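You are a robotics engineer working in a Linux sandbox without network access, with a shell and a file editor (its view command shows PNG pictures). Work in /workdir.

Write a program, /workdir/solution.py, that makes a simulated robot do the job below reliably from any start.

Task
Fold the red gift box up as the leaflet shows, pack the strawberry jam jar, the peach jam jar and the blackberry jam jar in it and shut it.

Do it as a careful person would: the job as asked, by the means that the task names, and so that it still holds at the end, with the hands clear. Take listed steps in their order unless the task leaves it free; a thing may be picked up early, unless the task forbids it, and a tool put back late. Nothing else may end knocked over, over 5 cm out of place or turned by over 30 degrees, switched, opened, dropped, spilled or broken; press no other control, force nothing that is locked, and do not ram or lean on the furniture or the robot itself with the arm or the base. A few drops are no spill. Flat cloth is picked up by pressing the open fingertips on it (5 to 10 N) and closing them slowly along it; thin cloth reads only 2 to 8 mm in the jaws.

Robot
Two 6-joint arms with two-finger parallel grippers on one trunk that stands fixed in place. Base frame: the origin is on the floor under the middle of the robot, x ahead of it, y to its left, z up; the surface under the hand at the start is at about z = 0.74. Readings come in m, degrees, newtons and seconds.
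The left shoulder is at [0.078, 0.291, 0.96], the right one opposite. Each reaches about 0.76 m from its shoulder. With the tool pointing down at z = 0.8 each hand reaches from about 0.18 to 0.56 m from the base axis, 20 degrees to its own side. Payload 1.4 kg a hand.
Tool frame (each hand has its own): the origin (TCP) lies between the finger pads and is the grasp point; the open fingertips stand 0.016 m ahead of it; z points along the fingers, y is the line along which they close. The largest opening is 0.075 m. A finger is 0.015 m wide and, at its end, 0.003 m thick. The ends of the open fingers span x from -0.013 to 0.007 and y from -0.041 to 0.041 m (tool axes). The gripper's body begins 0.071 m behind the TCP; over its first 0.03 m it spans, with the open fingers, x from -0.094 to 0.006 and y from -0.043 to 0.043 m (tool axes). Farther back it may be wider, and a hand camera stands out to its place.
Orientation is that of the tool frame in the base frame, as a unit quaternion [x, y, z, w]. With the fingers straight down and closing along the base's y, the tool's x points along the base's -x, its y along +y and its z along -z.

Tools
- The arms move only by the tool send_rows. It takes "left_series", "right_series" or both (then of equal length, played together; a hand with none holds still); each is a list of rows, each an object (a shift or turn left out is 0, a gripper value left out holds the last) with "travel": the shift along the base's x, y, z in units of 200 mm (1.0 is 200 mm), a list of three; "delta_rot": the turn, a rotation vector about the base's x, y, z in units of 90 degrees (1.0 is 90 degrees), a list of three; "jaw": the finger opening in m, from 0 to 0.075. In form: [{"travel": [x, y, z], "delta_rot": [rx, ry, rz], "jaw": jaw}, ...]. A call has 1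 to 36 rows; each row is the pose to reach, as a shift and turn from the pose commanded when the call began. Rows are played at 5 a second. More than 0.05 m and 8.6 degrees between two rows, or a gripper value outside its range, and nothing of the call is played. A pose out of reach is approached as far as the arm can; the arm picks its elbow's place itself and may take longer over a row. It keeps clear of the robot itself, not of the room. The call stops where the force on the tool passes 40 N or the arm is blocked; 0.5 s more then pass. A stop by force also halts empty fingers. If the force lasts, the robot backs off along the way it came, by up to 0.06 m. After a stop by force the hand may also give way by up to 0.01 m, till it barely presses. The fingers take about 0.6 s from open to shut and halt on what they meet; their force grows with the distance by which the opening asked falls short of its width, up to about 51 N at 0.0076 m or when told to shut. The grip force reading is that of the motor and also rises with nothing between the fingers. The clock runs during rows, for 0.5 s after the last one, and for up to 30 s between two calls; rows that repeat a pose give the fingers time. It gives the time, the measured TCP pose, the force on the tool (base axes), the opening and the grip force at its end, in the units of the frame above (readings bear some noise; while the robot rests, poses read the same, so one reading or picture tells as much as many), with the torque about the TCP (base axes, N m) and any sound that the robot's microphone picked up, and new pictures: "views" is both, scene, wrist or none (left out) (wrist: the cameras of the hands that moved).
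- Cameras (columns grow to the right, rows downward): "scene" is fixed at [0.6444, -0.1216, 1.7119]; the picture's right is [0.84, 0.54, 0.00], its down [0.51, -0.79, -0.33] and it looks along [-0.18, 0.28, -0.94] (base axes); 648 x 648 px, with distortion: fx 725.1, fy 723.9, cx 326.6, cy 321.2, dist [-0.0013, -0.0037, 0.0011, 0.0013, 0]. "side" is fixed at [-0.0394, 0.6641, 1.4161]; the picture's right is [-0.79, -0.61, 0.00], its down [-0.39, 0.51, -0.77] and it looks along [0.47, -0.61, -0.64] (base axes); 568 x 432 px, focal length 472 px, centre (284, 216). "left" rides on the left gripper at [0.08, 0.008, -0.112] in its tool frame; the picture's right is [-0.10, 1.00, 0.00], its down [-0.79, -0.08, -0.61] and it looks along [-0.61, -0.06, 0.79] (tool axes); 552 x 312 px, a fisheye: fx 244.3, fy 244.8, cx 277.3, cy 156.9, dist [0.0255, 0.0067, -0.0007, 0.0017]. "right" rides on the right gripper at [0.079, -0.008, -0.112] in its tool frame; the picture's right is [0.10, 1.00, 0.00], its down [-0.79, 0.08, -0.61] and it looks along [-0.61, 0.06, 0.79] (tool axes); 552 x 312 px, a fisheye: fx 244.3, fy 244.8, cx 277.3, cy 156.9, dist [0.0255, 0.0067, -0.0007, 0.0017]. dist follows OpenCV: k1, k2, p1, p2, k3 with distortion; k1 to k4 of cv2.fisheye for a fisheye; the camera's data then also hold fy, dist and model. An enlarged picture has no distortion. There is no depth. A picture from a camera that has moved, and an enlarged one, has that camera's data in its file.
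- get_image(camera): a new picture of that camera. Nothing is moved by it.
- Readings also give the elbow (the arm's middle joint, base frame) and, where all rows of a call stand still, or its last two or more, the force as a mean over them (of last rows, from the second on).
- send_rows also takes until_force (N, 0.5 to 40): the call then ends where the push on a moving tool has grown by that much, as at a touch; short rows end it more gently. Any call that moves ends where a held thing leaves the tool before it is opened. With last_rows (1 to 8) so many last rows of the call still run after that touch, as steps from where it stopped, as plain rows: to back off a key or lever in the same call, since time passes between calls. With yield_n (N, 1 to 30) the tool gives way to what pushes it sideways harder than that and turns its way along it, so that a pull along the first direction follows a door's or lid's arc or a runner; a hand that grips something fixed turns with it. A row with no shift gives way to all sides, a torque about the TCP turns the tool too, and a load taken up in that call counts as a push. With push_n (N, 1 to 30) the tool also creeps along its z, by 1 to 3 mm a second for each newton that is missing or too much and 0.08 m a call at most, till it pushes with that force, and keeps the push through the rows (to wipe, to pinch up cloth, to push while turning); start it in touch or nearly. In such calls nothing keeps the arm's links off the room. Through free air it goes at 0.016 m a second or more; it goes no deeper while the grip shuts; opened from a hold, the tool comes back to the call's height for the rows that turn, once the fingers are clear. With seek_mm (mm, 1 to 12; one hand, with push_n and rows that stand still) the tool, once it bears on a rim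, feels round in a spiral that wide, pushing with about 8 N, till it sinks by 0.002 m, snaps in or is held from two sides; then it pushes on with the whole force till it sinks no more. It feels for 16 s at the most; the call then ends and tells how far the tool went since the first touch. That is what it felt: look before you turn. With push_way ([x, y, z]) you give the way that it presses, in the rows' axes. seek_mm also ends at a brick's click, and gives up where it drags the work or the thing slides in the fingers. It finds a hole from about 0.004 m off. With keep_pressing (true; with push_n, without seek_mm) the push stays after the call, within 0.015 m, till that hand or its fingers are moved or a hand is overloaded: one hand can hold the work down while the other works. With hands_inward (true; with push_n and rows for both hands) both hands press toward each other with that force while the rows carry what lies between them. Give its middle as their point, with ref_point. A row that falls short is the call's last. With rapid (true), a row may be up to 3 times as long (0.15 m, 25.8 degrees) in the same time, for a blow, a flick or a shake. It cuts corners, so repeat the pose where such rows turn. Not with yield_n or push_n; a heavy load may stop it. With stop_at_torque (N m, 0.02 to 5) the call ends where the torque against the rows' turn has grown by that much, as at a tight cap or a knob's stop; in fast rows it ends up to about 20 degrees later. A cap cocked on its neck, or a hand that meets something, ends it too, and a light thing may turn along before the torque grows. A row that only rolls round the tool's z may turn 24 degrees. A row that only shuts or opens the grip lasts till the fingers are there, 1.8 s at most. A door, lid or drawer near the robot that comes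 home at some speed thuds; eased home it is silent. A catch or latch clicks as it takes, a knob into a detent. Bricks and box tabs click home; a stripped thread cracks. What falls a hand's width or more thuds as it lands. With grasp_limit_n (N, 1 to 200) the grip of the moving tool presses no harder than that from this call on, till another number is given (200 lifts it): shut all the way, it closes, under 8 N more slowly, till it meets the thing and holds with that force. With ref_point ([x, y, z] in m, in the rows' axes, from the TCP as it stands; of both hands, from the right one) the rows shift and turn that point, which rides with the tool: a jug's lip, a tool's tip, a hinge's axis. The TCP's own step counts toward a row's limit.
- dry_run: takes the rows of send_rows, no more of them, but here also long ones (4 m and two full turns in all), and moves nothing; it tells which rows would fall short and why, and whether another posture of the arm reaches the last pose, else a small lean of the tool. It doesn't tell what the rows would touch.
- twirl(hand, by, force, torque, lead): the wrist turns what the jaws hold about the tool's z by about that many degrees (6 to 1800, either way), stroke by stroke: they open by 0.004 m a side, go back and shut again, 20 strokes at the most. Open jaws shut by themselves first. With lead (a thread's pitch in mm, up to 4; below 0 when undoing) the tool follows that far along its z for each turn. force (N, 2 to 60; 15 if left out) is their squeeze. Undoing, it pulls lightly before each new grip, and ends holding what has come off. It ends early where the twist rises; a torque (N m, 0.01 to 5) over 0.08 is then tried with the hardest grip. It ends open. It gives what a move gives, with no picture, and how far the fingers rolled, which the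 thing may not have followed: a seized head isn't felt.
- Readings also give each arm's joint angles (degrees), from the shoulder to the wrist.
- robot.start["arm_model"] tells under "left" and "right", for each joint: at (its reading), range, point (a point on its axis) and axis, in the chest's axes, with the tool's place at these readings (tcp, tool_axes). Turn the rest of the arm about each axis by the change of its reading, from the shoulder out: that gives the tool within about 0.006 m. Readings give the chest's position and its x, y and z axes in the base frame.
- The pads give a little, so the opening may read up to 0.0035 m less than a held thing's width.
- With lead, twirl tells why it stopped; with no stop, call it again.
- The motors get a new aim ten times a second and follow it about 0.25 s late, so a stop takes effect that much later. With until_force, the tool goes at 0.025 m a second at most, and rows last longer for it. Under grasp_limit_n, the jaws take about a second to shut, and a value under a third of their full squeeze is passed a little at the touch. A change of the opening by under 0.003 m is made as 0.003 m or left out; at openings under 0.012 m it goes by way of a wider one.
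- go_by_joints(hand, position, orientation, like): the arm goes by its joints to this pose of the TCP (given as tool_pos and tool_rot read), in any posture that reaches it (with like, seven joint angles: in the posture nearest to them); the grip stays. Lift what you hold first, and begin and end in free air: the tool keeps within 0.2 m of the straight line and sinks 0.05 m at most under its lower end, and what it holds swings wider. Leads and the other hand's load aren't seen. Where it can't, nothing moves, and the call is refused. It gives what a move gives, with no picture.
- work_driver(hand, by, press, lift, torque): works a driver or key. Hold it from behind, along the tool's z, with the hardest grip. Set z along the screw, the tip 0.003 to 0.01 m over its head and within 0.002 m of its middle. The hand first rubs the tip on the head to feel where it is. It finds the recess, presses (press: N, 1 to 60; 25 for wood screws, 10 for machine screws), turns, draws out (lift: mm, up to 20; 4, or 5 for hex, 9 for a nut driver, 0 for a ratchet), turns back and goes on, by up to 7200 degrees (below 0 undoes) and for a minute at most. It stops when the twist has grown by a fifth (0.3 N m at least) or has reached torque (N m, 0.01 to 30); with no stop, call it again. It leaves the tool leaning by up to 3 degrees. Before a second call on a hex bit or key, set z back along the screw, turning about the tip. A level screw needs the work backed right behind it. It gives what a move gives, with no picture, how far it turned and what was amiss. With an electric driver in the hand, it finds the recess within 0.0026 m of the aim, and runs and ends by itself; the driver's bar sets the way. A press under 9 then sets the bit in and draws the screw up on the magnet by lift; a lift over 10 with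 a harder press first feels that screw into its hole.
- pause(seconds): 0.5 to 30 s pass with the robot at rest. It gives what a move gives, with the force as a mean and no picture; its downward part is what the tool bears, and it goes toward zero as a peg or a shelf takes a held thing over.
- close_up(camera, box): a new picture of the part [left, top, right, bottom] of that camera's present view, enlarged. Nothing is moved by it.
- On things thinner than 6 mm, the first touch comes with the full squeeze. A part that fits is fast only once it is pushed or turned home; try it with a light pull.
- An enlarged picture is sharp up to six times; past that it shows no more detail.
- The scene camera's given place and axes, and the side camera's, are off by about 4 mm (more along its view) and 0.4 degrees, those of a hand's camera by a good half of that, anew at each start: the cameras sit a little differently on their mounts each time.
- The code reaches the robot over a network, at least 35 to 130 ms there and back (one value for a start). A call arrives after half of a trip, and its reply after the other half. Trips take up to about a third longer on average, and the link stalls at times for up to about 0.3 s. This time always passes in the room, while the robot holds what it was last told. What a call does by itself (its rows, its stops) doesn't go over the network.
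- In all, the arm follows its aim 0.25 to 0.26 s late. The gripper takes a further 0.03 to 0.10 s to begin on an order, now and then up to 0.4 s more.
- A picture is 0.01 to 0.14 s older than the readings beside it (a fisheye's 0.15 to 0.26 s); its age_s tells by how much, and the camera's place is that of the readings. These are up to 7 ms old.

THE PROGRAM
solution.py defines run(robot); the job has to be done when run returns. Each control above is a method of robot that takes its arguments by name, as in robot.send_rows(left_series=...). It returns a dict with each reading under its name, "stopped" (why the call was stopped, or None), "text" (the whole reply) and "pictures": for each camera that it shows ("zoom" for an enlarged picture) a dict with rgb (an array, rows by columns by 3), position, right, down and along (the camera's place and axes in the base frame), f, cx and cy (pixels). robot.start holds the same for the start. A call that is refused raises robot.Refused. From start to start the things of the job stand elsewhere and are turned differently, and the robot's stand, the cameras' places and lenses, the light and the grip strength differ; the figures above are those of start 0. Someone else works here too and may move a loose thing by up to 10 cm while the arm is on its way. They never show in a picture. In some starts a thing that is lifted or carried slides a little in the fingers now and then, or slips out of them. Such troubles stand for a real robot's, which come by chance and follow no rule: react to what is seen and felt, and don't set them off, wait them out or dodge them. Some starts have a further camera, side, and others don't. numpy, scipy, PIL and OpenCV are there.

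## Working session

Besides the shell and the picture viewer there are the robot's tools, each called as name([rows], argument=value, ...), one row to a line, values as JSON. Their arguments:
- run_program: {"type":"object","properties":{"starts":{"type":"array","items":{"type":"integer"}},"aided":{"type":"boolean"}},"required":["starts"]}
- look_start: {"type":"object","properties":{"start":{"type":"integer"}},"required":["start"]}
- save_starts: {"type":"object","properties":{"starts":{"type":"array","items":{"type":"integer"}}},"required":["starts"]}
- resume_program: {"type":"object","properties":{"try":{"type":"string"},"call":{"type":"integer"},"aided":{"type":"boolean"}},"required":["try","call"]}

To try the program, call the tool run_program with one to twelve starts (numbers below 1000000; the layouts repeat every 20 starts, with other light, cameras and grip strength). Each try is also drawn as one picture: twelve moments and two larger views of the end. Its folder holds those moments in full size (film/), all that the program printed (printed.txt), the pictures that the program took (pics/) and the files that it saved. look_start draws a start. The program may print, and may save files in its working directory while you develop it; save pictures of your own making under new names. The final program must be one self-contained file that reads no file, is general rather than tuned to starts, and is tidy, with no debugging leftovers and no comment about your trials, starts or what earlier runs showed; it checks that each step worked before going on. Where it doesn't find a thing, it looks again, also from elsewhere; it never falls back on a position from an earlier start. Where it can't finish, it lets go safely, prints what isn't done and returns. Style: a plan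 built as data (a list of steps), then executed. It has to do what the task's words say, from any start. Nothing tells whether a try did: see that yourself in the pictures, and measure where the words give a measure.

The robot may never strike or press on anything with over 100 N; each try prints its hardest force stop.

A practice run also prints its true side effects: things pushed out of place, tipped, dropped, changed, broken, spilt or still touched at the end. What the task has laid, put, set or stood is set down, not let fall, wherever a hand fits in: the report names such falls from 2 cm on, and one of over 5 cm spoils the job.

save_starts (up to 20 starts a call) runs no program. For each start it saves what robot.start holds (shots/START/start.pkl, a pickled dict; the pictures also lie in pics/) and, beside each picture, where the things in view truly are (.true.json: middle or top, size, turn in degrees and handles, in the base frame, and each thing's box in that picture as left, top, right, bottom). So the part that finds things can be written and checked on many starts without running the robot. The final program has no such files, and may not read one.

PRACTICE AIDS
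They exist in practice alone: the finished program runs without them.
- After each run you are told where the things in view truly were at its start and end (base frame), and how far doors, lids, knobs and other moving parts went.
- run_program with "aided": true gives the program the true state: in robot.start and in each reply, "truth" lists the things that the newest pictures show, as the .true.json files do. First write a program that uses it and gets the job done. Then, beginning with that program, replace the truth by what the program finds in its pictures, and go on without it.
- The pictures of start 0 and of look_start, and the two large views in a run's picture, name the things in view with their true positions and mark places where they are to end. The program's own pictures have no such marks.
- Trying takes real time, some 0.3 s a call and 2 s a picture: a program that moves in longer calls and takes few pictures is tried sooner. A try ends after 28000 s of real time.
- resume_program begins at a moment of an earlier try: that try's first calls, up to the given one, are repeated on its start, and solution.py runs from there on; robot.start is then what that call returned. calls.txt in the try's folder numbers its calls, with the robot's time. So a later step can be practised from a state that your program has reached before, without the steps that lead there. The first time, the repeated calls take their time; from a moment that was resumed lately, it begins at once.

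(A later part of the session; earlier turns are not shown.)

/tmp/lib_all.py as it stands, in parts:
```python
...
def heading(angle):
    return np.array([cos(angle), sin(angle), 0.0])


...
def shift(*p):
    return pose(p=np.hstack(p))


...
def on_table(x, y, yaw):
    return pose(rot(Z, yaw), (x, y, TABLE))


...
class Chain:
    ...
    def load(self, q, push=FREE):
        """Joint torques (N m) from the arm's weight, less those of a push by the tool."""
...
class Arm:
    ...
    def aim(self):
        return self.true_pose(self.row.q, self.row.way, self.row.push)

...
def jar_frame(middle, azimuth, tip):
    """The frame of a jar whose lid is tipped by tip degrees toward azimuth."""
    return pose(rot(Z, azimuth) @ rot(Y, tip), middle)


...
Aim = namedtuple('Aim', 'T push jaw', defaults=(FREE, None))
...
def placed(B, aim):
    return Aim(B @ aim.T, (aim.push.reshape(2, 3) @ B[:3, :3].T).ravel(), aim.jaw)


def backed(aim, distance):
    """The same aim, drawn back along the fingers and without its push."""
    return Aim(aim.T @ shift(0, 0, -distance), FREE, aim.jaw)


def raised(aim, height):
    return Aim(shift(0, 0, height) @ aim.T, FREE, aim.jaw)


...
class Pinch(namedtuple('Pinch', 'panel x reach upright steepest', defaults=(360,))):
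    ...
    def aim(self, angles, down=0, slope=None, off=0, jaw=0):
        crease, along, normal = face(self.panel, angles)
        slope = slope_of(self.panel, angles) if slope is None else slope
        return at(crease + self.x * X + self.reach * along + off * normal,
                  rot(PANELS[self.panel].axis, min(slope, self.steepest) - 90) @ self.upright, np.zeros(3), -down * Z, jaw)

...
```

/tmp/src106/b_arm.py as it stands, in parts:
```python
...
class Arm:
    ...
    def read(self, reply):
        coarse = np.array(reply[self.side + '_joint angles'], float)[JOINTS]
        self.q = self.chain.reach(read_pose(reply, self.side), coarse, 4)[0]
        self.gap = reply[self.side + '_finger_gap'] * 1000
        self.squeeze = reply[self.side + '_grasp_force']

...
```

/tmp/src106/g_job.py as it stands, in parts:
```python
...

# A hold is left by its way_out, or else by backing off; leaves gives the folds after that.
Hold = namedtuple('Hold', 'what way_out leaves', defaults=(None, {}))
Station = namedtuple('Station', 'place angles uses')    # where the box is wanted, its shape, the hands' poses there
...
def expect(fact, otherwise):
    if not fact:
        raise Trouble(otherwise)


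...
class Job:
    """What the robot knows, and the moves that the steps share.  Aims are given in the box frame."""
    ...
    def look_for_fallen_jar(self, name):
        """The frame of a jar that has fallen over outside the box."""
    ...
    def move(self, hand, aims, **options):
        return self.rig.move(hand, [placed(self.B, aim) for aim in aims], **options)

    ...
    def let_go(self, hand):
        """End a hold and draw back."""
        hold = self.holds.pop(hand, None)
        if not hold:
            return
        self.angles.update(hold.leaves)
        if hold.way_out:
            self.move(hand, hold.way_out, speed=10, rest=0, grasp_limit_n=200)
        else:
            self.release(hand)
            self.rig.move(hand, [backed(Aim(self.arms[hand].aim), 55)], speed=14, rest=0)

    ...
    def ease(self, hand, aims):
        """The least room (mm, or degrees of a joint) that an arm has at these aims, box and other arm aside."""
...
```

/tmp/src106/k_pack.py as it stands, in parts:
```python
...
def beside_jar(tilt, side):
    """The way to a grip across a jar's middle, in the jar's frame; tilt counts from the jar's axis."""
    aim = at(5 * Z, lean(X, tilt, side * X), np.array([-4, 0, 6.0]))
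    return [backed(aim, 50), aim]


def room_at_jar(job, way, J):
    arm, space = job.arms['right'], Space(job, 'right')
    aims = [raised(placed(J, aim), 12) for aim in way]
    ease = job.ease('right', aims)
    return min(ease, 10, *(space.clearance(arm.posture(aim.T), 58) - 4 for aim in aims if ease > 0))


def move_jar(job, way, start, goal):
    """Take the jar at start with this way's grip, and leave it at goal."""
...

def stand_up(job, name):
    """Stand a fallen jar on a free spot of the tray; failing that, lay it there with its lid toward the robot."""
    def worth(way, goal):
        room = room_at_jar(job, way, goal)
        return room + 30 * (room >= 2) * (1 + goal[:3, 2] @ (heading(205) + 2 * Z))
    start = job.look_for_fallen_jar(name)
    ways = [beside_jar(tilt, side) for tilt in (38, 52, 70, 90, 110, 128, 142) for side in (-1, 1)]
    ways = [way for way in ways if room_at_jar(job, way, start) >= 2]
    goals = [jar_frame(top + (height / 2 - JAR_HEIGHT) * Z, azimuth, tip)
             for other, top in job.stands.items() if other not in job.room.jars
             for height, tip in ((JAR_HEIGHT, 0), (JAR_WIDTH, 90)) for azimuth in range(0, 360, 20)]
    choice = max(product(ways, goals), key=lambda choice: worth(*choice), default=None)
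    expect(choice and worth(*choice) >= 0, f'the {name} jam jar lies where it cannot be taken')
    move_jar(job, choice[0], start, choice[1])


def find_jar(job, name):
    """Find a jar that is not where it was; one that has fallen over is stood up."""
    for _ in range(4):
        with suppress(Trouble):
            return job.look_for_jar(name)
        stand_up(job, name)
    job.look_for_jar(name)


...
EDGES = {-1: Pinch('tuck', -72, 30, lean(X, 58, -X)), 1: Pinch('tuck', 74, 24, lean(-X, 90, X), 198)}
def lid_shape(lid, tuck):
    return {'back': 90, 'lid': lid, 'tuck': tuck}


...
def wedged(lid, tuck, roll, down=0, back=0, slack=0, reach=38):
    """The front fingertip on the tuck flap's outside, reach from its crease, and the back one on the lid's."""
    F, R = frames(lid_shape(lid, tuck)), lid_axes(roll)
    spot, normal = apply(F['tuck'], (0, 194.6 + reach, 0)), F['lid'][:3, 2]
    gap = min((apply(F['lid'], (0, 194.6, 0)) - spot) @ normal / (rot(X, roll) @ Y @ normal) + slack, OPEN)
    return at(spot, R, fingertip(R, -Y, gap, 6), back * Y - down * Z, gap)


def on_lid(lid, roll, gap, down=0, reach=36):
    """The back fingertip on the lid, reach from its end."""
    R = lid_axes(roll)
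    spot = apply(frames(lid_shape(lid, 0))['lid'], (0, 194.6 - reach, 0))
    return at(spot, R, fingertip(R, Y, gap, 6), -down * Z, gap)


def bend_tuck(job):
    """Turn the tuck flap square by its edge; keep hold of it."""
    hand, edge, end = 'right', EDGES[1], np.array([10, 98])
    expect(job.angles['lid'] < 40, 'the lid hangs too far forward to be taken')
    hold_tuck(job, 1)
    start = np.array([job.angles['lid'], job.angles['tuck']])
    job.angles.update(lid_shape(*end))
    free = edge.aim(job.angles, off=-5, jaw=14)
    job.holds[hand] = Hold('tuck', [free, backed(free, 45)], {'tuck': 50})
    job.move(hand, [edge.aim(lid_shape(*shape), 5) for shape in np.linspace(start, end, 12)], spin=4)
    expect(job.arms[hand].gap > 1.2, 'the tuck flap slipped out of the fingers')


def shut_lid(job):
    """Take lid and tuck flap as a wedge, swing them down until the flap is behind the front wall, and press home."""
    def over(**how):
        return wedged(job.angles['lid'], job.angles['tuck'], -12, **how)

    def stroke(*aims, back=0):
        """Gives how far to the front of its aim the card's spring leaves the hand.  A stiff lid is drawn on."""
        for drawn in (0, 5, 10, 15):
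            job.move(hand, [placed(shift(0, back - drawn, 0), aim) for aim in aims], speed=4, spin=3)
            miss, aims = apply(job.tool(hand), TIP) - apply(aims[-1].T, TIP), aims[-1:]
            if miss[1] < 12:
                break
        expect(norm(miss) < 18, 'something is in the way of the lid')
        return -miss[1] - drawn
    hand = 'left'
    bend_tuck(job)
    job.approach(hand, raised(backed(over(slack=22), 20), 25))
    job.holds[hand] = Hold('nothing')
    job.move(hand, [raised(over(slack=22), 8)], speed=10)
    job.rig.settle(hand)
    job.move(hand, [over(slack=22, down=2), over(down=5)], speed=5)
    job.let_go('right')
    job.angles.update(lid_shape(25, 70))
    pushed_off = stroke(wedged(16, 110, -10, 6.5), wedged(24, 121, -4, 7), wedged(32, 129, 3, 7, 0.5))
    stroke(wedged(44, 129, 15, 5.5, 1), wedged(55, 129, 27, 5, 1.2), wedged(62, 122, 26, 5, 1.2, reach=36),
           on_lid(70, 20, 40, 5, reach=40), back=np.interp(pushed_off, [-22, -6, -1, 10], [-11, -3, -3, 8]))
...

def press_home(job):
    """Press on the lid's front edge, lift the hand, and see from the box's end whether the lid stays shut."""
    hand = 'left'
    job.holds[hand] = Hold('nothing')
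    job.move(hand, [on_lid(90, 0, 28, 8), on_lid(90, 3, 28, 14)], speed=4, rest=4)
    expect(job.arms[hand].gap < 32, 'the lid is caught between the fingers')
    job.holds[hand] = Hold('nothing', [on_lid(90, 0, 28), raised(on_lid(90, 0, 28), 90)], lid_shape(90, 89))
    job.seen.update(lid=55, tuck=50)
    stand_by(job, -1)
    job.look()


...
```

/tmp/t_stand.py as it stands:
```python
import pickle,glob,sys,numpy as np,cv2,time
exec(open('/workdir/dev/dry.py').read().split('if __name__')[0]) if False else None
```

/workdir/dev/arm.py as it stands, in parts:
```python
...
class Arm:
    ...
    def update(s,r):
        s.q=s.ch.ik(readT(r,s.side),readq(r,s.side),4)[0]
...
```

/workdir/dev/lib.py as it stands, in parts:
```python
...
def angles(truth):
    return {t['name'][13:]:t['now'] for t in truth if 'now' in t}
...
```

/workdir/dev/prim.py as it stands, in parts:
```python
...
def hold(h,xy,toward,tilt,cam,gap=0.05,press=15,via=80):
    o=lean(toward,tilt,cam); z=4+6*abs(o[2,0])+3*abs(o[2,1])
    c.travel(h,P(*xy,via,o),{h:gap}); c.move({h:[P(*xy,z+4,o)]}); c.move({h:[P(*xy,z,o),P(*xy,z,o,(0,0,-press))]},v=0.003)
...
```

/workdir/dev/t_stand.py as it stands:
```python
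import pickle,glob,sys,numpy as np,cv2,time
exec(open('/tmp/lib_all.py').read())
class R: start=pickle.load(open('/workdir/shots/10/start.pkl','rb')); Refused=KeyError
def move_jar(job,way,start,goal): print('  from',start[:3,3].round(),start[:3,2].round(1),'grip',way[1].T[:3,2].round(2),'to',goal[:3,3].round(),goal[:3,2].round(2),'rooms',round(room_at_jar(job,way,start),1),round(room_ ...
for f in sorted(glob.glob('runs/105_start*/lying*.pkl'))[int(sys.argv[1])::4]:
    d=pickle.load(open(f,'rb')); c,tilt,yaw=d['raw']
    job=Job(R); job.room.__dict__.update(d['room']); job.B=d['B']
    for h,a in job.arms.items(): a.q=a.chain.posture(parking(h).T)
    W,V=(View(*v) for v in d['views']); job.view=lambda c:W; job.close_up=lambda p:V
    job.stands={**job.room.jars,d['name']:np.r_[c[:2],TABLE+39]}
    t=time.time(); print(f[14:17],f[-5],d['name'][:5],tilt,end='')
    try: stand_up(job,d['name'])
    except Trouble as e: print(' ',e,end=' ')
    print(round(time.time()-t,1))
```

```bash
cd /workdir; for s in 324 326 300 301 302 304 305 306 307 309; do echo == $s; awk '/## lay/{f=1} /## 7/{f=0} f' runs/106_start$s/log.txt | grep -E "## la|FALLEN|MOVE|TROUBLE|JARFAIL|CRASH" | cut -c1-140 | head -16; done; grep -B7 -A4 "passed its limit" runs/106_start306/log.txt | cut -c1-220 | head -40
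```

```text
== 324
## lay blackberry
== 326
## lay strawberry
MOVE [ 0.62  0.   -0.79] to [396. -88. 765.] [-0.17 -0.98  0.  ]
## laid
FALLEN strawberry [398. -85. 763.] az -100.0 z 0.0 err [ 2.  2. -2.] true tilt 90
MOVE [ 0.62  0.   -0.79] to [396. -88. 762.] [0. 0. 1.]
== 300
## lay peach
MOVE [ 0.62  0.   -0.79] to [ 428. -146.  765.] [-0. -1.  0.]
## laid
FALLEN peach [ 425. -145.  763.] az -90.0 z 0.0 err [ 2.  1. -2.] true tilt 90
MOVE [ 0.62  0.   -0.79] to [ 355. -162.  762.] [0. 0. 1.]
== 301
## lay peach
MOVE [ 0.62  0.   -0.79] to [352. -75. 765.] [-0.17 -0.98  0.  ]
FALLEN peach [358. -75. 763.] az -105.0 z 0.0 err [-2.  1. -2.] true tilt 90
MOVE [ 0.98  0.   -0.17] to [358. -75. 763.] [-0.87 -0.5   0.  ]
## laid
FALLEN peach [360. -74. 763.] az -155.0 z 0.0 err [-2.  1. -1.] true tilt 90
MOVE [ 1.  0. -0.] to [352. -75. 765.] [-0.94 -0.34  0.  ]
FALLEN peach [353. -73. 763.] az -160.0 z 0.0 err [-2.  2. -2.] true tilt 90
MOVE [ 1.  0. -0.] to [352. -75. 765.] [-0.94 -0.34  0.  ]
FALLEN peach [352. -75. 763.] az -160.0 z 0.0 err [-2.  1. -2.] true tilt 90
MOVE [ 1.  0. -0.] to [352. -75. 765.] [-0.94 -0.34  0.  ]
JARFAIL the right fingers shut to 0.0 mm
TROUBLE the right fingers shut to 0.0 mm take2/take3/take_jar/find_jar/stand_up/move_jar/move_jar/grip_jar/pinch/expect
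FALLEN peach [292. -78. 763.] az 160.0 z 0.0 err [-1.  1. -2.] true tilt 90
MOVE [0.94 0.   0.34] to [278. -86. 765.] [-0.94 -0.34  0.  ]
FALLEN peach [282. -85. 763.] az -160.0 z 0.0 err [-2.  1. -2.] true tilt 90
== 302
## lay blackberry
MOVE [ 0.62  0.   -0.79] to [ 574. -180.  765.] [-0.5   0.87  0.  ]
FALLEN blackberry [ 563. -177.  763.] az 115.0 z 0.0 err [-1. -1. -1.] true tilt 90
MOVE [0.98 0.   0.17] to [ 563. -177.  763.] [ 0.87 -0.5   0.  ]
## laid
FALLEN blackberry [ 563. -174.  763.] az -30.0 z 0.0 err [-1.  1. -2.] true tilt 90
MOVE [0.94 0.   0.34] to [ 425. -190.  765.] [ 0.17 -0.98  0.  ]
FALLEN blackberry [ 426. -191.  763.] az -80.0 z 0.0 err [-1.  0. -2.] true tilt 90
MOVE [ 0.62  0.   -0.79] to [ 425. -190.  762.] [0. 0. 1.]
== 304
## lay peach
MOVE [ 0.62  0.   -0.79] to [444. -90. 765.] [-0.98 -0.17  0.  ]
## laid
FALLEN peach [448. -91. 763.] az -175.0 z 0.0 err [-2. -4. -2.] true tilt 90
MOVE [ 0.62  0.   -0.79] to [ 370. -106.  762.] [0. 0. 1.]
== 305
## lay blackberry
MOVE [ 0.62  0.   -0.79] to [ 452. -148.  765.] [-0.77  0.64  0.  ]
FALLEN blackberry [ 452. -149.  763.] az 140.0 z 0.0 err [ 1. -0. -2.] true tilt 90
MOVE [0.98 0.   0.17] to [ 452. -149.  763.] [-0. -1.  0.]
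TROUBLE the right fingers shut to 0.0 mm take2/take3/move_jar/move_jar/grip_jar/pinch/expect
FALLEN blackberry [ 444. -158.  763.] az 140.0 z 0.0 err [ 1.  1. -1.] true tilt 90
MOVE [ 0.62  0.   -0.79] to [ 303. -128.  762.] [0. 0. 1.]
== 306
## lay blackberry
MOVE [ 0.79  0.   -0.62] to [544. -83. 765.] [-0.17 -0.98  0.  ]
## laid
FALLEN blackberry [551. -81. 763.] az -105.0 z 0.0 err [ 2.  2. -1.] true tilt 90
MOVE [ 0.62  0.   -0.79] to [ 395. -100.  762.] [0. 0. 1.]
TROUBLE the blackberry jam jar is not seen in the box set_jar/expect
== 307
## lay strawberry
MOVE [ 0.62  0.   -0.79] to [ 315. -259.  765.] [-0.5  -0.87  0.  ]
## laid
FALLEN strawberry [ 317. -257.  763.] az -120.0 z 0.0 err [ 3.  1. -2.] true tilt 90
MOVE [ 0.62  0.   -0.79] to [ 315. -259.  762.] [0. 0. 1.]
== 309
## lay peach
MOVE [ 0.62  0.   -0.79] to [ 384. -242.  765.] [-0.34 -0.94  0.  ]
FALLEN peach [ 385. -240.  763.] az -110.0 z 0.0 err [-0.  2. -2.] true tilt 90
MOVE [0.98 0.   0.17] to [ 385. -240.  763.] [ 0.5  -0.87  0.  ]
## laid
FALLEN peach [ 385. -239.  763.] az -60.0 z 0.0 err [-1.  2. -1.] true tilt 90
MOVE [ 1.  0. -0.] to [ 384. -242.  765.] [-0.94 -0.34  0.  ]
FALLEN peach [ 380. -241.  763.] az -160.0 z 0.0 err [ 1.  1. -2.] true tilt 90
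MOVE [ 1.  0. -0.] to [ 384. -242.  765.] [-0.94 -0.34  0.  ]
FALLEN peach [ 383. -240.  763.] az -160.0 z 0.0 err [ 1.  1. -2.] true tilt 90
MOVE [ 1.  0. -0.] to [ 384. -242.  765.] [-0.94 -0.34  0.  ]
FALLEN peach [ 385. -243.  763.] az -160.0 z 0.0 err [ 2.  0. -2.] true tilt 90
MOVE [ 1.  0. -0.] to [ 384. -242.  765.] [-0.94 -0.34  0.  ]
JARFAIL the peach jam jar is not in sight
TROUBLE the peach jam jar is not in sight take2/take3/take_jar/find_jar/look_for_jar/expect
FALLEN peach [ 384. -243.  763.] az -160.0 z 0.0 err [ 1.  0. -2.] true tilt 90
353 685s build_side/roll_side r(77,-6,38) e(-3,-3,2) g29.6 topR=99 innerR=43 box -2,-1,-0,0,0
354 686s build_side/roll_side r(83,-5,36) e(-3,-2,6) g19.5 innerR=60 box -2,-1,-0,0,0
355 688s lock_side/squeeze_side r(81,-6,46) e(-8,2,18) g17.4 S49 r(-0,3,0) topL=82 innerL=99 frontearR=95 backearR=95 topR=89 innerR=73 box -4,1,2,5,3
356 689s lock_side/squeeze_side r(89,-5,38) e(-4,0,10) g8.6 S41 frontearR=90 backearR=90 topR=69 innerR=111 box -5,0,1,0,0
357 691s lock_side/squeeze_side r(86,-6,41) e(-6,2,14) g9.6 S46 topR=75 innerR=105 box -8,1,2,2,1
358 692s lock_side/pinch r(87,-5,38) e(-5,2,11) g10.7 S11 topR=77 innerR=103 box -8,1,1,0,0
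359 695s build_side/lock_side r(88,-5,39) e(-5,1,12) g10.7 S11 box -8,1,1,0,0
   !! {'stopped': 'stopped in row 4 (right hand): the force on the tool passed its limit at 40 N (the readings are from after the stop); the commanded pose is now the measured one', 'heard': 'click', 'stopped in row 4 (r
361 697s build_side/lock_side l(-86,-3,29) e(-3,2,1) g9.1 S20 topR=88 innerR=92 box -6,0,1,2,1
361 697s build_side/lock_side r(87,-11,19) e(0,0,0) g9.6 S4 box -6,0,1,2,1
TROUBLE stopped in row 4 (right hand): the force on the tool passed its limit at 40 N (the readings are from after the stop); the commanded pose is now the measured one build_side/lock_side/move/move/play/play
364 701s recover/let_go r(109,-45,104) e(3,1,-1) g74.6 outerR=90 box -6,0,1,0,0
365 703s let_go/release l(-86,-4,28) e(-1,-1,-1) g9.1 S20 front=89 box -6,0,1,1,0
366 704s let_go/release l(-86,-4,28) e(-1,-1,-1) g34.1 innerL=98 box -6,0,1,0,0
367 706s recover/let_go l(-85,-32,74) e(1,3,0) g34.1 box -6,0,1,0,0
```

```bash
cd /workdir; python - <<'E'
import re,glob
for f in sorted(glob.glob('runs/106_start*/log.txt')):
    t=open(f).read(); parts=re.split(r'## 8 tuck the lid in',t)[1:]
    for k,p in enumerate(parts):
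        L=[l for l in p.split('\n## ')[0].split('\n')]
        i=next((n for n,l in enumerate(L) if 'shut_lid/stroke' in l),None)
        if i is None or k==0: continue
        short=lambda l:re.sub(r' (straw|peach|black)\(\S+| (inner|top|outer|front|back|wing)\w*=\d+','',re.sub(r'^\d+ \d+s \S+','',l))
        ok='TROUBLE' not in p.split('\n## ')[0]
        print(f[14:17],k,'OK ' if ok else 'BAD',' |'.join(short(l) for l in L[:i+2] if re.search(r'/shut_lid l|stroke|bend_tuck r|shut_lid/let_go',l))[-620:])
E
sed -n '/## 8 move the box/,+14p' runs/106_start305/log.txt | head -24 | cut -c1-200; grep -A6 "TROUBLE something" runs/106_start305/log.txt | cut -c1-200
```

```text
300 1 BAD  r(58,6,140) e(-1,-2,-1) g2.2 S50 tuck=96 lid=13 | l(6,25,143) e(1,0,-0) g64.0 | l(5,14,137) e(1,1,-1) g43.2 tuck=97 | r(97,7,148) e(-2,1,2) g14.0 tuck=102 box 4,3,-1,0,0 | l(-4,20,99) e(-5,9,-6) g36.7 tuck=140 lid=10 box 4,-8,-1,0,0
301 1 BAD  r(59,5,140) e(-0,0,-1) g1.8 lid=11 tuck=98 box -1,3,-0,0,0 | l(4,23,142) e(-1,-0,1) g64.8 | l(4,12,135) e(-1,-0,-1) g43.2 tuck=99 box -0,2,1,0,0 | r(98,2,144) e(-1,2,-2) g14.1 lid=13 tuck=102 box 3,5,1,0,0 | l(-2,8,102) e(-3,9,-3) g36.3 lid=22 tuck=139 box 4,4,2,0,0 | l(-0,9,86) e(-1,18,12) g40.2 r(4,0,1) lid=24 tuck=133 box 3,-16,2,0,0
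301 2 BAD  r(70,-4,138) e(1,2,-3) g1.8 lid=16 tuck=92 box -12,13,1,0,0 | l(6,16,141) e(0,-1,-0) g64.8 | l(6,7,135) e(0,1,-1) g45.0 lid=19 tuck=90 box -0,3,1,0,0 | r(103,-1,147) e(0,3,1) g14.4 lid=17 tuck=99 box 0,6,2,0,0 | l(1,4,100) e(-4,4,-5) g35.7 lid=29 tuck=137 box -0,3,2,0,0
302 3 OK   r(70,1,139) e(1,-1,-1) g2.0 lid=14 tuck=94 box -11,5,1,0,0 | l(4,18,139) e(-1,-0,-1) g64.7 | l(4,9,134) e(-0,2,0) g45.2 lid=15 box 0,2,-0,0,0 | r(102,-1,148) e(-1,1,3) g13.9 lid=16 tuck=101 box 0,7,1,0,0 | l(1,3,101) e(-4,5,-4) g36.5 lid=31 tuck=134 box 0,5,1,0,0 | l(1,-12,80) e(-3,12,6) g38.9 r(3,0,1) lid=58 tuck=129 box 0,1,2,0,0
304 2 OK   r(67,3,139) e(1,-2,-2) g2.0 lid=12 tuck=96 box -8,2,1,0,0 | l(6,22,141) e(0,-0,-0) g64.7 | l(6,13,136) e(0,2,-0) g43.3 | r(103,1,145) e(0,2,-1) g13.8 lid=16 tuck=101 box 0,5,1,0,0 | l(1,3,101) e(-4,5,-4) g34.9 lid=30 tuck=136 box 0,4,2,0,0 | l(2,-12,81) e(-3,12,7) g38.8 r(3,1,1) lid=55 tuck=130 box -0,1,2,0,0
306 1 BAD  r(59,10,139) e(0,0,-1) g2.1 S51 lid=11 tuck=98 box -1,1,-2,0,0 | l(5,29,143) e(-1,1,-0) g64.7 | l(6,16,136) e(0,-1,-2) g42.4 tuck=99 | r(100,8,147) e(1,2,2) g13.5 lid=12 tuck=103 box 4,2,-1,0,0 | l(-2,11,102) e(-3,9,-3) g36.9 lid=22 tuck=138 box 3,1,-1,0,0 | l(-1,9,87) e(-2,22,13) g40.8 r(5,0,1) lid=26 tuck=133 box 4,-11,0,0,0
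306 2 BAD  r(60,5,138) e(1,-3,-3) g2.1 S52 lid=12 tuck=96 | l(5,27,143) e(-1,1,0) g64.0 | l(4,15,137) e(-1,1,-0) g42.9 | r(100,4,145) e(0,1,-1) g13.5 lid=15 tuck=100 box 3,4,0,0,0 | l(-2,7,102) e(-4,6,-3) g36.9 lid=28 tuck=135 box 3,3,0,0,0
306 3 OK   r(58,2,137) e(0,-5,-4) g2.1 S51 lid=19 tuck=92 box 0,1,1,2,1 | l(5,17,139) e(0,0,1) g67.6 | l(5,7,132) e(0,3,-1) g46.0 lid=28 tuck=86 box 0,1,-0,5,6 | r(94,-1,147) e(-0,2,2) g13.8 lid=23 tuck=92 box 9,6,2,0,0 | l(-7,-7,99) e(-3,-4,-6) g36.7 lid=44 tuck=124 box 9,6,3,0,0 | l(-7,-19,75) e(-2,5,1) g40.8 lid=68 tuck=115 box 9,6,3,0,0
307 1 BAD  r(58,8,138) e(1,1,-2) g2.0 lid=11 tuck=98 box -0,2,-1,0,0 | l(4,27,142) e(-1,1,-0) g64.7 | l(4,15,136) e(-0,1,-1) g42.9 | r(98,8,145) e(-1,1,-1) g14.4 tuck=102 box 4,2,-1,0,0 | l(-4,11,99) e(-5,8,-5) g35.9 lid=22 tuck=141 box 4,-0,-1,0,0 | l(-2,9,86) e(-3,22,12) g40.2 r(5,1,2) lid=26 tuck=134 box 4,-12,1,0,0
307 3 BAD  r(59,7,138) e(2,0,-3) g2.3 S32 lid=12 tuck=97 box -0,2,-1,0,0 | l(4,27,142) e(-0,1,-0) g64.7 | l(4,13,135) e(0,-1,-2) g43.3 lid=13 | r(99,3,146) e(-1,1,0) g14.0 lid=14 tuck=100 box 3,5,0,0,0 | l(-3,7,98) e(-5,8,-6) g37.1 lid=28 tuck=138 box 3,4,0,0,0 | l(-1,8,87) e(-2,23,13) g41.3 r(5,0,1) lid=27 tuck=132 box 3,-8,0,0,0
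307 4 OK   r(65,3,137) e(1,-4,-4) g2.3 S27 lid=13 tuck=96 box -6,1,1,0,0 | l(4,26,141) e(-1,1,-2) g64.0 | l(4,13,135) e(-1,0,-2) g43.7 lid=14 | r(100,2,146) e(-1,0,1) g13.7 lid=16 tuck=102 box 2,4,1,0,0 | l(-3,4,99) e(-5,4,-6) g36.7 lid=32 tuck=135 box 3,3,1,0,0
309 1 BAD  r(59,5,139) e(0,-2,-2) g1.9 lid=12 tuck=96 | l(4,22,139) e(-1,-0,-2) g64.8 | l(5,12,135) e(-0,2,-0) g43.3 tuck=97 box -0,2,-0,0,0 | r(100,4,144) e(1,1,-2) g14.2 tuck=103 box 3,5,-0,0,0 | l(-3,11,102) e(-5,11,-3) g36.1 lid=21 tuck=140 box 3,3,-0,0,0 | l(-1,12,85) e(-4,21,11) g40.0 r(5,0,1) lid=25 tuck=134 box 2,-16,1,0,0
309 2 BAD  r(59,4,139) e(1,-2,-2) g2.2 S28 lid=12 tuck=96 | l(4,23,141) e(-2,1,-0) g64.0 | l(3,13,135) e(-2,2,-1) g43.9 tuck=97 box -0,2,-0,0,0 | r(100,4,146) e(1,2,0) g14.0 lid=15 tuck=101 box 4,5,-0,0,0 | l(-3,9,100) e(-5,8,-4) g34.9 lid=26 tuck=140 box 3,3,-0,0,0 | l(-2,3,86) e(-2,23,12) g38.8 r(5,-0,2) lid=36 tuck=138 box 4,-4,2,0,0
309 3 OK   r(72,-11,134) e(1,-4,-7) g1.7 lid=23 tuck=86 box -13,13,2,0,0 | l(3,9,134) e(-2,1,-2) g70.7 | l(6,-5,129) e(1,2,-1) g47.8 lid=29 tuck=80 box 0,6,1,1,0 | r(101,-5,144) e(0,2,-1) g14.3 lid=26 tuck=93 box 3,9,3,0,0 | l(-2,-7,99) e(-4,-2,-6) g37.0 lid=43 tuck=124 box 2,8,3,0,0 | l(-3,-19,77) e(-4,8,3) g40.0 lid=65 tuck=117 box 2,8,3,0,0
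324 1 BAD  r(59,6,139) e(-0,-0,-1) g2.1 S54 lid=11 tuck=97 box -1,3,-0,0,0 | l(6,27,142) e(1,1,-1) g64.8 | l(4,15,136) e(-1,-0,-2) g42.2 tuck=98 | r(100,6,146) e(-1,2,0) g13.7 tuck=104 box 2,2,0,0,0 | l(-1,14,99) e(-4,11,-5) g35.9 lid=16 tuck=142 box 2,0,1,0,0 | l(-2,19,78) e(-5,12,4) g40.9 r(3,1,1) lid=19 tuck=130 box 2,-32,0,0,0
324 2 BAD  r(59,7,139) e(-1,0,-1) g2.1 S54 lid=10 tuck=99 box -2,3,-1,0,0 | l(4,27,143) e(-1,-0,-0) g64.8 | l(5,16,136) e(-0,-1,-2) g42.2 tuck=100 | r(101,6,145) e(-1,2,-1) g14.3 lid=11 tuck=103 box 1,3,0,0,0 | l(-1,12,100) e(-5,9,-5) g35.7 lid=21 tuck=141 | l(1,10,85) e(-3,21,11) g39.7 r(5,1,1) lid=25 tuck=135 box 0,-14,0,0,0
324 4 BAD  r(60,9,140) e(0,1,-1) g2.1 S54 lid=10 tuck=99 box -2,2,-1,1,0 | l(5,29,143) e(-0,1,-1) g64.8 | l(4,16,136) e(-1,-1,-2) g42.6 | r(100,1,146) e(-0,1,0) g13.7 lid=14 tuck=101 box 3,6,1,0,0 | l(-3,7,100) e(-5,8,-5) g35.5 lid=27 tuck=139 box 3,4,1,0,0 | l(-2,8,86) e(-3,22,12) g39.3 r(5,1,1) tuck=135 box 4,-11,2,0,0
326 1 OK   r(59,6,139) e(2,3,-2) g2.0 lid=12 tuck=96 box -0,6,-2,1,0 | l(4,20,141) e(-0,-0,1) g64.7 | l(4,9,134) e(0,1,-1) g44.9 lid=16 box 1,2,-0,0,0 | r(99,-1,145) e(0,1,-1) g14.6 lid=18 tuck=96 box 4,6,2,0,0 | l(-3,-1,101) e(-4,2,-4) g35.6 lid=36 tuck=130 box 4,6,2,0,0 | l(-2,-19,76) e(-3,8,1) g39.5 lid=67 tuck=117 box 3,4,2,0,0
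## 8 move the box to where the hands can work on it [379. 152. -81.]
554 1060s park/travel r(660,-252,223) e(1,-0,-1) g14.3
555 1064s approach/travel l(7,25,107) e(2,12,6) g50.0 S56 r(3,-0,-0) lid=-3 tuck=101 box 11,-57,-1,1,0 straw(48,-9,38)t0 peach(1,-0,38)t0 black(-49,-14,38)t0
   LOOK 557 [-1.2 -1.2 -0.1] 0.63 calls 2
558 1067s approach/travel l(6,24,106) e(3,15,5) g50.0 S56 r(4,-0,-1) lid=-1 box 12,-54,-3,0,0 straw(49,-7,38)t0 peach(1,-0,38)t0 black(-49,-15,38)t0
   LOOK 560 [-0.7 -0.2  0.5] 0.62 calls 2
561 1069s approach/travel l(7,23,106) e(3,17,5) g50.0 S56 r(5,-0,-1) box 12,-51,-3,0,0 straw(49,-8,38)t0 peach(1,-0,38)t0 black(-50,-15,38)t0
   !! {'left hand out of reach, approached as far as the arm can': "row 7 (row 7: the arm would meet the robot's body; short by 0.017 m and 1.0 degrees)"}
565 1073s approach/travel l(10,11,120) e(-0,2,0) g50.0 S56 back=91 lid=-6 box -0,2,-3,10,9 straw(50,-26,42)t9 peach(3,-26,44)t9 black(-48,-27,44)t9
TROUBLE left hand out of reach, approached as far as the arm can bring/take/approach/travel/swing/play/play
568 1075s let_go/release l(10,11,120) e(-0,2,0) g75.0 lid=1 tuck=82 box -0,2,-3,0,0 straw(50,-24,38)t0 peach(3,-24,38)t0 black(-48,-24,38)t0
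569 1076s recover/let_go l(-10,3,170) e(2,1,0) g75.0 box -0,2,-3,0,0
UNFINISHED {'front': 91, 'tuck': 84, 'back': 90, 'lid': 3, 'innerR': 96, 'innerL': 95, 'back earR': 90, 'front earR': 90, 'outerR': 90, 'topR': 85, 'back earL': 90, 'front earL': 89, 'outerL': 90, 'to
## 8 move the box to where the hands can work on it [222.  98. -90.]
   !! {'left hand out of reach, approached as far as the arm can': "row 2 (row 2: the arm would meet the robot's body; short by 0.006 m and 1.0 degrees)"}
## 8 move the box to where the hands can work on it [223.  97. -90.]
   !! {'left hand out of reach, approached as far as the arm can': "row 6 (row 6: the arm would meet the robot's body; short by 0.025 m and 0.0 degrees)"}
581 1089s approach/travel l(13,-45,125) e(0,1,-1) g75.0 S0 tuck=108
TROUBLE left hand out of reach, approached as far as the arm can bring/take/approach/travel/swing/play/play
584 1091s let_go/release l(13,-45,125) e(0,1,-1) g75.0
585 1092s recover/let_go l(-5,-41,177) e(4,3,1) g75.0 lid=-2 tuck=81
UNFINISHED {'front': 91, 'tuck': 82, 'back': 89, 'lid': -1, 'innerR': 96, 'innerL': 95, 'back earR': 90, 'front earR': 90, 'outerR': 90, 'topR': 85, 'back earL': 90, 'front earL': 89, 'outerL': 90, 't
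## 8 move the box to where the hands can work on it [223.  97. -90.]
   !! {'left hand out of reach, approached as far as the arm can': "row 5 (row 5: the arm would meet the robot's body; short by 0.004 m and 0.0 degrees)"}
TROUBLE something is in the way of the lid shut2/shut_lid/stroke/expect
548 1044s let_go/release l(-2,18,84) e(-1,1,0) g56.3 tuck=91 box 1,-36,0,0,0
549 1046s let_go/release l(-2,17,85) e(-1,2,1) g75.0 tuck=89 box 1,-35,0,0,0
550 1047s recover/let_go l(-31,13,130) e(1,4,1) g75.0 tuck=82 box 1,-35,0,0,0
   LOOK 552 [-1.1 -0.2  0.2] 0.60 calls 2
UNFINISHED {'front': 91, 'tuck': 82, 'back': 90, 'lid': 6, 'innerR': 96, 'innerL': 96, 'back earR': 90, 'front earR': 90, 'outerR': 90, 'topR': 85, 'back earL': 90, 'front earL': 89, 'outerL': 91, 'to
## 8 move the box to where the hands can work on it [379. 152. -81.]
```

```bash
cd /workdir; python - <<'E'
p='src/k_pack.py'; s=open(p).read(); o=open('/tmp/src104/k_pack.py').read()
cut=lambda t:t[t.index("def shut_lid(job):"):t.index("def press_home(job):")]
new=cut(o).replace("job.holds[hand] = Hold('nothing')","job.holds[hand] = Hold('nothing', backs=(55, 50))")
s=s.replace(cut(s),new)
s=s.replace('''    """Turn the tuck flap square by its edge; keep hold of it."""
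    hand, edge, end = 'right', EDGES[1], np.array([10, 98])
''','''    """Turn the tuck flap square by its edge; keep hold of it.

    A flap that is bent already is too limp to draw the lid forward, so the hand brings the lid farther.
    """
    hand, edge = 'right', EDGES[1]
''')
s=s.replace('''    start = np.array([job.angles['lid'], job.angles['tuck']])
    job.angles.update(lid_shape(*end))''','''    start = np.array([job.angles['lid'], job.angles['tuck']])
    end = np.array([10, 98] if job.angles['tuck'] < 52 else [19, 91])
    job.angles.update(lid_shape(*end))''')
old=s[s.index("def stand_up(job, name):"):s.index("def find_jar(job, name):")]
s=s.replace(old,'''def stand_up(job, name):
    """Stand a fallen jar on a free spot of the tray; failing that, lay it there so that it can be stood up."""
    def merit(goal):
        if goal[2, 2] > 0.5:
            return 3
        can_be_stood = max(room_at_jar(job, beside_jar(*grip), goal) for grip in ((38, 1), (52, -1))) > 2.5
        return 1 + can_be_stood + 0.3 * goal[:3, 2] @ heading(205)

    def worth(way, k):
        room = room_at_jar(job, way, goals[k])
        return room + 30 * (room >= 2) * merits[k]
    start = job.look_for_fallen_jar(name)
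    ways = [beside_jar(tilt, side) for tilt in (38, 52, 70, 90, 110, 128, 142) for side in (-1, 1)]
    ways = [way for way in ways if room_at_jar(job, way, start) >= 2]
    goals = [jar_frame(top + (height / 2 - JAR_HEIGHT) * Z, azimuth, tip)
             for other, top in job.stands.items() if other not in job.room.jars
             for height, tip in ((JAR_HEIGHT, 0), (JAR_WIDTH, 90)) for azimuth in range(0, 360, 20)]
    merits = [merit(goal) for goal in goals]
    choice = max(product(ways, range(len(goals))), key=lambda choice: worth(*choice), default=None)
    expect(choice and worth(*choice) >= 0, f'the {name} jam jar lies where it cannot be taken')
    move_jar(job, choice[0], start, goals[choice[1]])


''')
open(p,'w').write(s)
p='src/g_job.py'; s=open(p).read()
s=s.replace('''# A hold is left by its way_out, or else by backing off; leaves gives the folds after that.
Hold = namedtuple('Hold', 'what way_out leaves', defaults=(None, {}))''','''# A hold is left by its way_out, or else by backing off in the steps backs; leaves gives the folds after that.
Hold = namedtuple('Hold', 'what way_out leaves backs', defaults=(None, {}, (55,)))''')
s=s.replace('''            self.rig.move(hand, [backed(Aim(self.arms[hand].aim), 55)], speed=14, rest=0)''','''            for distance in hold.backs:
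                self.rig.move(hand, [backed(Aim(self.arms[hand].aim), distance)], speed=14, rest=0)''')
open(p,'w').write(s)
E
cat src/[a-y]_*.py > /tmp/lib_all.py; sh dev/mk.sh x2
(sh dev/dry.sh 7 > /tmp/dry7.txt 2>&1 &) ; for k in 0 1; do python dev/t_stand.py $k > /tmp/ts$k.txt 2>&1 & done
cat > /tmp/t_reach.py <<'E'
import pickle
exec(open('/tmp/lib_all.py').read())
class R: start=pickle.load(open('/workdir/shots/10/start.pkl','rb')); Refused=KeyError
job=Job(R)
for pl in ((424,159,-82),(424,143,-81),(408,159,-81),(415,129,-82),(392,115,-80),(430,170,-78)):
    B=on_table(*pl); out=[]
    for sh in ((10,98),(19,91)):
        a=lid_shape(*sh); free=EDGES[1].aim(a,off=-5,jaw=14)
        out.append([round(job.ease('right',[placed(B,x)])) for x in (EDGES[1].aim(a,5),free,backed(free,45))]+[round(job.ease('left',[placed(B,raised(backed(wedged(*sh,-12,slack=22),20),25))]))])
    out.append([round(job.ease('left',[placed(B,backed(placed(shift(0,20,10),x)._replace(push=np.zeros(6)),105))])) for x in (wedged(32,129,3),on_lid(70,20,40),on_lid(79,0,56),on_lid(89,-18,56))])
    print(pl,out)
E
python /tmp/t_reach.py; python - <<'E'
import re,glob
for f in sorted(glob.glob('/workdir/runs/106_start*/log.txt')):
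    t=open(f).read().split('## 8 tuck the lid in')[0]
    print(f[23:26],'tuck before first attempt',re.findall(r' tuck=(-?\d+)',t)[-2:],end='; ')
E
wait; cat /tmp/ts[01].txt; sleep 20; cat /tmp/dry7.txt; diff <(sed -n '/^def shut_lid/,/^def press_home/p' src/k_pack.py) <(sed -n '/^def shut_lid/,/^def press_home/p' /tmp/src104/k_pack.py)
```

```text
(424, 159, -82) [[7, 7, 4, 14], [4, 5, 1, 18], [28, 44, 33, 6]]
(424, 143, -81) [[6, 7, 4, 17], [3, 4, 1, 20], [31, 43, 36, 9]]
(408, 159, -81) [[5, 6, 2, 18], [2, 3, -1, 21], [30, 40, 35, 10]]
(415, 129, -82) [[3, 3, 0, 19], [0, 0, -3, 22], [32, 42, 37, 11]]
(392, 115, -80) [[-1, -1, -3, 26], [-4, -4, -6, 28], [37, 37, 42, 18]]
(430, 170, -78) [[11, 11, 10, 17], [9, 9, 7, 20], [30, 43, 35, 8]]
300 tuck before first attempt ['11', '12']; 301 tuck before first attempt ['17', '19']; 302 tuck before first attempt ['16', '17']; 304 tuck before first attempt ['14', '15']; 305 tuck before first attempt ['20', '21']; 306 tuck before first attempt ['17', '19']; 307 tuck before first attempt ['16', '14']; 309 tuck before first attempt ['21', '22']; 324 tuck before first attempt ['18', '20']; 326 tuck before first attempt ['20', '22']; 300 1 black 0  the blackberry jam jar is not in sight 1.8
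301 2 black 90  from [418. -58. 763.] [0. 1. 0.] grip [0.94 0.   0.34] to [422. -58. 765.] [-0.77  0.64  0.  ] rooms 3.9 8.9 3.1
302 1 black 90  from [ 580. -183.  763.] [-0.5  0.9  0. ] grip [ 0.62  0.   -0.79] to [ 581. -182.  762.] [0. 0. 1.] rooms 3.0 6.5 2.0
303 2 peach 90  from [ 399. -214.  763.] [-0. -1.  0.] grip [ 0.62  0.   -0.79] to [ 397. -217.  762.] [0. 0. 1.] rooms 2.9 8.3 5.4
304 2 black 180  the blackberry jam jar is not in sight 1.1
305 1 peach 90  from [ 375. -140.  763.] [ 0.2 -1.   0. ] grip [ 0.62  0.   -0.79] to [ 374. -143.  762.] [0. 0. 1.] rooms 2.9 10 4.8
300 2 black 0  the blackberry jam jar is not in sight 1.1
301 3 black 90  from [421. -71. 763.] [-0.6  0.8  0. ] grip [ 1.  0. -0.] to [422. -72. 765.] [-0.77 -0.64  0.  ] rooms 7.0 9.0 3.3
302 2 black 90  from [ 580. -178.  763.] [-0. -1.  0.] grip [ 0.94  0.   -0.34] to [ 580. -179.  765.] [-0.5   0.87  0.  ] rooms 2.4 8.9 2.4
303 3 straw 90  from [ 329. -297.  763.] [-0.3  0.9  0. ] grip [ 0.62  0.   -0.79] to [ 325. -298.  762.] [0. 0. 1.] rooms 5.3 10 4.8
304 3 peach 180  from [ 437. -205.  763.] [-0. -0. -1.] grip [0.79 0.   0.62] to [ 442. -209.  765.] [0.17 0.98 0.  ] rooms 10 10 2.2
305 2 black 90  from [ 452. -149.  763.] [-0.3  0.9  0. ] grip [ 1.  0. -0.] to [ 451. -150.  765.] [-0.94 -0.34  0.  ] rooms 7.0 9.0 4.0
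15c15
<     job.holds[hand] = Hold('nothing', backs=(55, 50))
---
>     job.holds[hand] = Hold('nothing')
```

```bash
cd /workdir; sed -i 's/for sh in ((10,98),(19,91))/for sh in ((10,98),(19,91),(19,87),(19,84))/' /tmp/t_reach.py; python /tmp/t_reach.py | cut -c1-110; cat /tmp/dry7.txt; grep -n "def move" -A32 src/e_rig.py | head -70
```

```text
(424, 159, -82) [[7, 7, 4, 14], [4, 5, 1, 18], [4, 5, 2, 17], [5, 5, 2, 17], [28, 44, 33, 6]]
(424, 143, -81) [[6, 7, 4, 17], [3, 4, 1, 20], [3, 4, 1, 20], [4, 4, 1, 20], [31, 43, 36, 9]]
(408, 159, -81) [[5, 6, 2, 18], [2, 3, -1, 21], [2, 3, 0, 20], [3, 3, 0, 20], [30, 40, 35, 10]]
(415, 129, -82) [[3, 3, 0, 19], [0, 0, -3, 22], [0, 0, -2, 22], [0, 1, -2, 21], [32, 42, 37, 11]]
(392, 115, -80) [[-1, -1, -3, 26], [-4, -4, -6, 28], [-4, -4, -6, 28], [-4, -3, -6, 28], [37, 37, 42, 18]]
(430, 170, -78) [[11, 11, 10, 17], [9, 9, 7, 20], [9, 9, 7, 19], [9, 10, 7, 19], [30, 43, 35, 8]]
7: finished
7: 5park/travel l {'room': 0}; 6work_through/take_jar r {'room': 0}; 9park/travel l {'room': 0}; 
7: 1[370.221.-5.] 2[395.160.-24.] 3[374.225.-90.] 4[398.202.-89.] 5[385.100.-90.] 7[420.160.-80.]
7: sim 803 s, cpu 39 s
45:    def move(self, hand, aims, speed=20, spin=5, rest=2, **options):
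46-        """Take the tool through the aims on straight lines, by at most speed mm and spin degrees a row."""
47-        arm, rows = self.arms[hand], []
48-        last, row = Aim(arm.aim, arm.row.push, arm.row.jaw), arm.row
49-        for aim in aims:
50-            aim = aim._replace(jaw=last.jaw if aim.jaw is None else aim.jaw)
51-            distance, angle = apart(last.T, aim.T)
52-            count = int(np.ceil(max(distance / speed, angle / spin, norm((aim.push - last.push)[:3]) / 2.5,
53-                                    abs(aim.jaw - last.jaw) / max(speed, 5), 0.1)))
54-            steps = np.arange(1, count + 1.0)
55-            if rest and aim.T is aims[-1].T and distance > 8 * count:
56-                steps = np.insert(steps, -1, count - 0.25)
57-            for t in steps / count:
58-                push = last.push + t * (aim.push - last.push)
59-                q = arm.solve(blend(last.T, aim.T, t), row.q, row.way, push)
60-                way = np.clip(row.way + (q - row.q) / 0.12, -1, 1)
61-                jaw = last.jaw + t * (aim.jaw - last.jaw)
62-                row = arm.make_row(q, way, push, jaw if aim.jaw or jaw > LEAST_SHUT else 0)
63-                rows.append(row)
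64-            last = aim
65-        return self.play({hand: rows + [row] * rest}, **options)
66-
67-    def swing(self, routes, jaw=None, rest=2, **options):
68-        """Take free arms through postures, joint by joint; the fingers go to jaw at the end."""
69-        plans = {}
70-        for hand, route in routes.items():
71-            arm = self.arms[hand]
72-            if hand in self.adrift:
73-                self.anchor(hand)
74-            arm.bias, row, plans[hand] = np.zeros(6), arm.row, []
75-            for goal in route:
76-                for q in np.linspace(row.q, goal, int(abs(goal - row.q).max() / 6.5) + 2)[1:]:
77-                    way = np.clip(row.way + (q - row.q) / 0.12, -1, 1)
```

```bash
cd /workdir; sed -i 's/else \[19, 91\])/else [19, 89])/' src/k_pack.py; cat src/[a-y]_*.py > solution.py; cp solution.py /tmp/solution107.py; rm -rf /tmp/src107; cp -r src /tmp/src107
python - <<'E'
import ast,re,builtins
s=open('/workdir/solution.py').read(); t=ast.parse(s)
G={}; exec(s,G)
names={n.id for n in ast.walk(t) if isinstance(n,ast.Name) and isinstance(n.ctx,ast.Load)}
stored={n.id for n in ast.walk(t) if isinstance(n,ast.Name) and not isinstance(n.ctx,ast.Load)}|{a.arg for a in ast.walk(t) if isinstance(a,ast.arg)}|{f.name for f in ast.walk(t) if isinstance(f,(ast.FunctionDef,ast.ClassDef))}|{h.name for h in ast.walk(t) if isinstance(h,ast.ExceptHandler)}
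print('undefined',names-stored-set(G)-set(dir(builtins)))
print('unused',[f.name for f in ast.walk(t) if isinstance(f,ast.FunctionDef) and len(re.findall(r'\b'+f.name+r'\b',s))<2])
print('lines',s.count('\n'),'long',[len(l) for l in s.split('\n') if len(l)>130], 'open(' in s, 'truth' in s, 'pickle' in s)
E
diff /tmp/solution104.py solution.py | grep -c '^[<>]'; head -22 solution.py
```

```text
undefined set()
unused []
lines 2455 long [132, 140] False False False
169
"""Fold the red gift box, pack the three jam jars in it and shut it.

Lengths are in mm, angles in degrees, forces in N.  Poses are 4 x 4 matrices.
The box frame has x along the box (to its right), y toward the lid and z up
from the table.  An end of the box is -1 (left) or +1 (right).
"""
from collections import Counter, namedtuple
from contextlib import suppress
from functools import lru_cache
from itertools import product

import cv2
import numpy as np
from numpy.linalg import inv, norm
from scipy.sparse.csgraph import dijkstra
from scipy.spatial import cKDTree
from scipy.spatial.distance import cdist
from scipy.spatial.transform import Rotation

TABLE = 740.0
X, Y, Z = np.eye(3)
HANDS = ('left', 'right')
```

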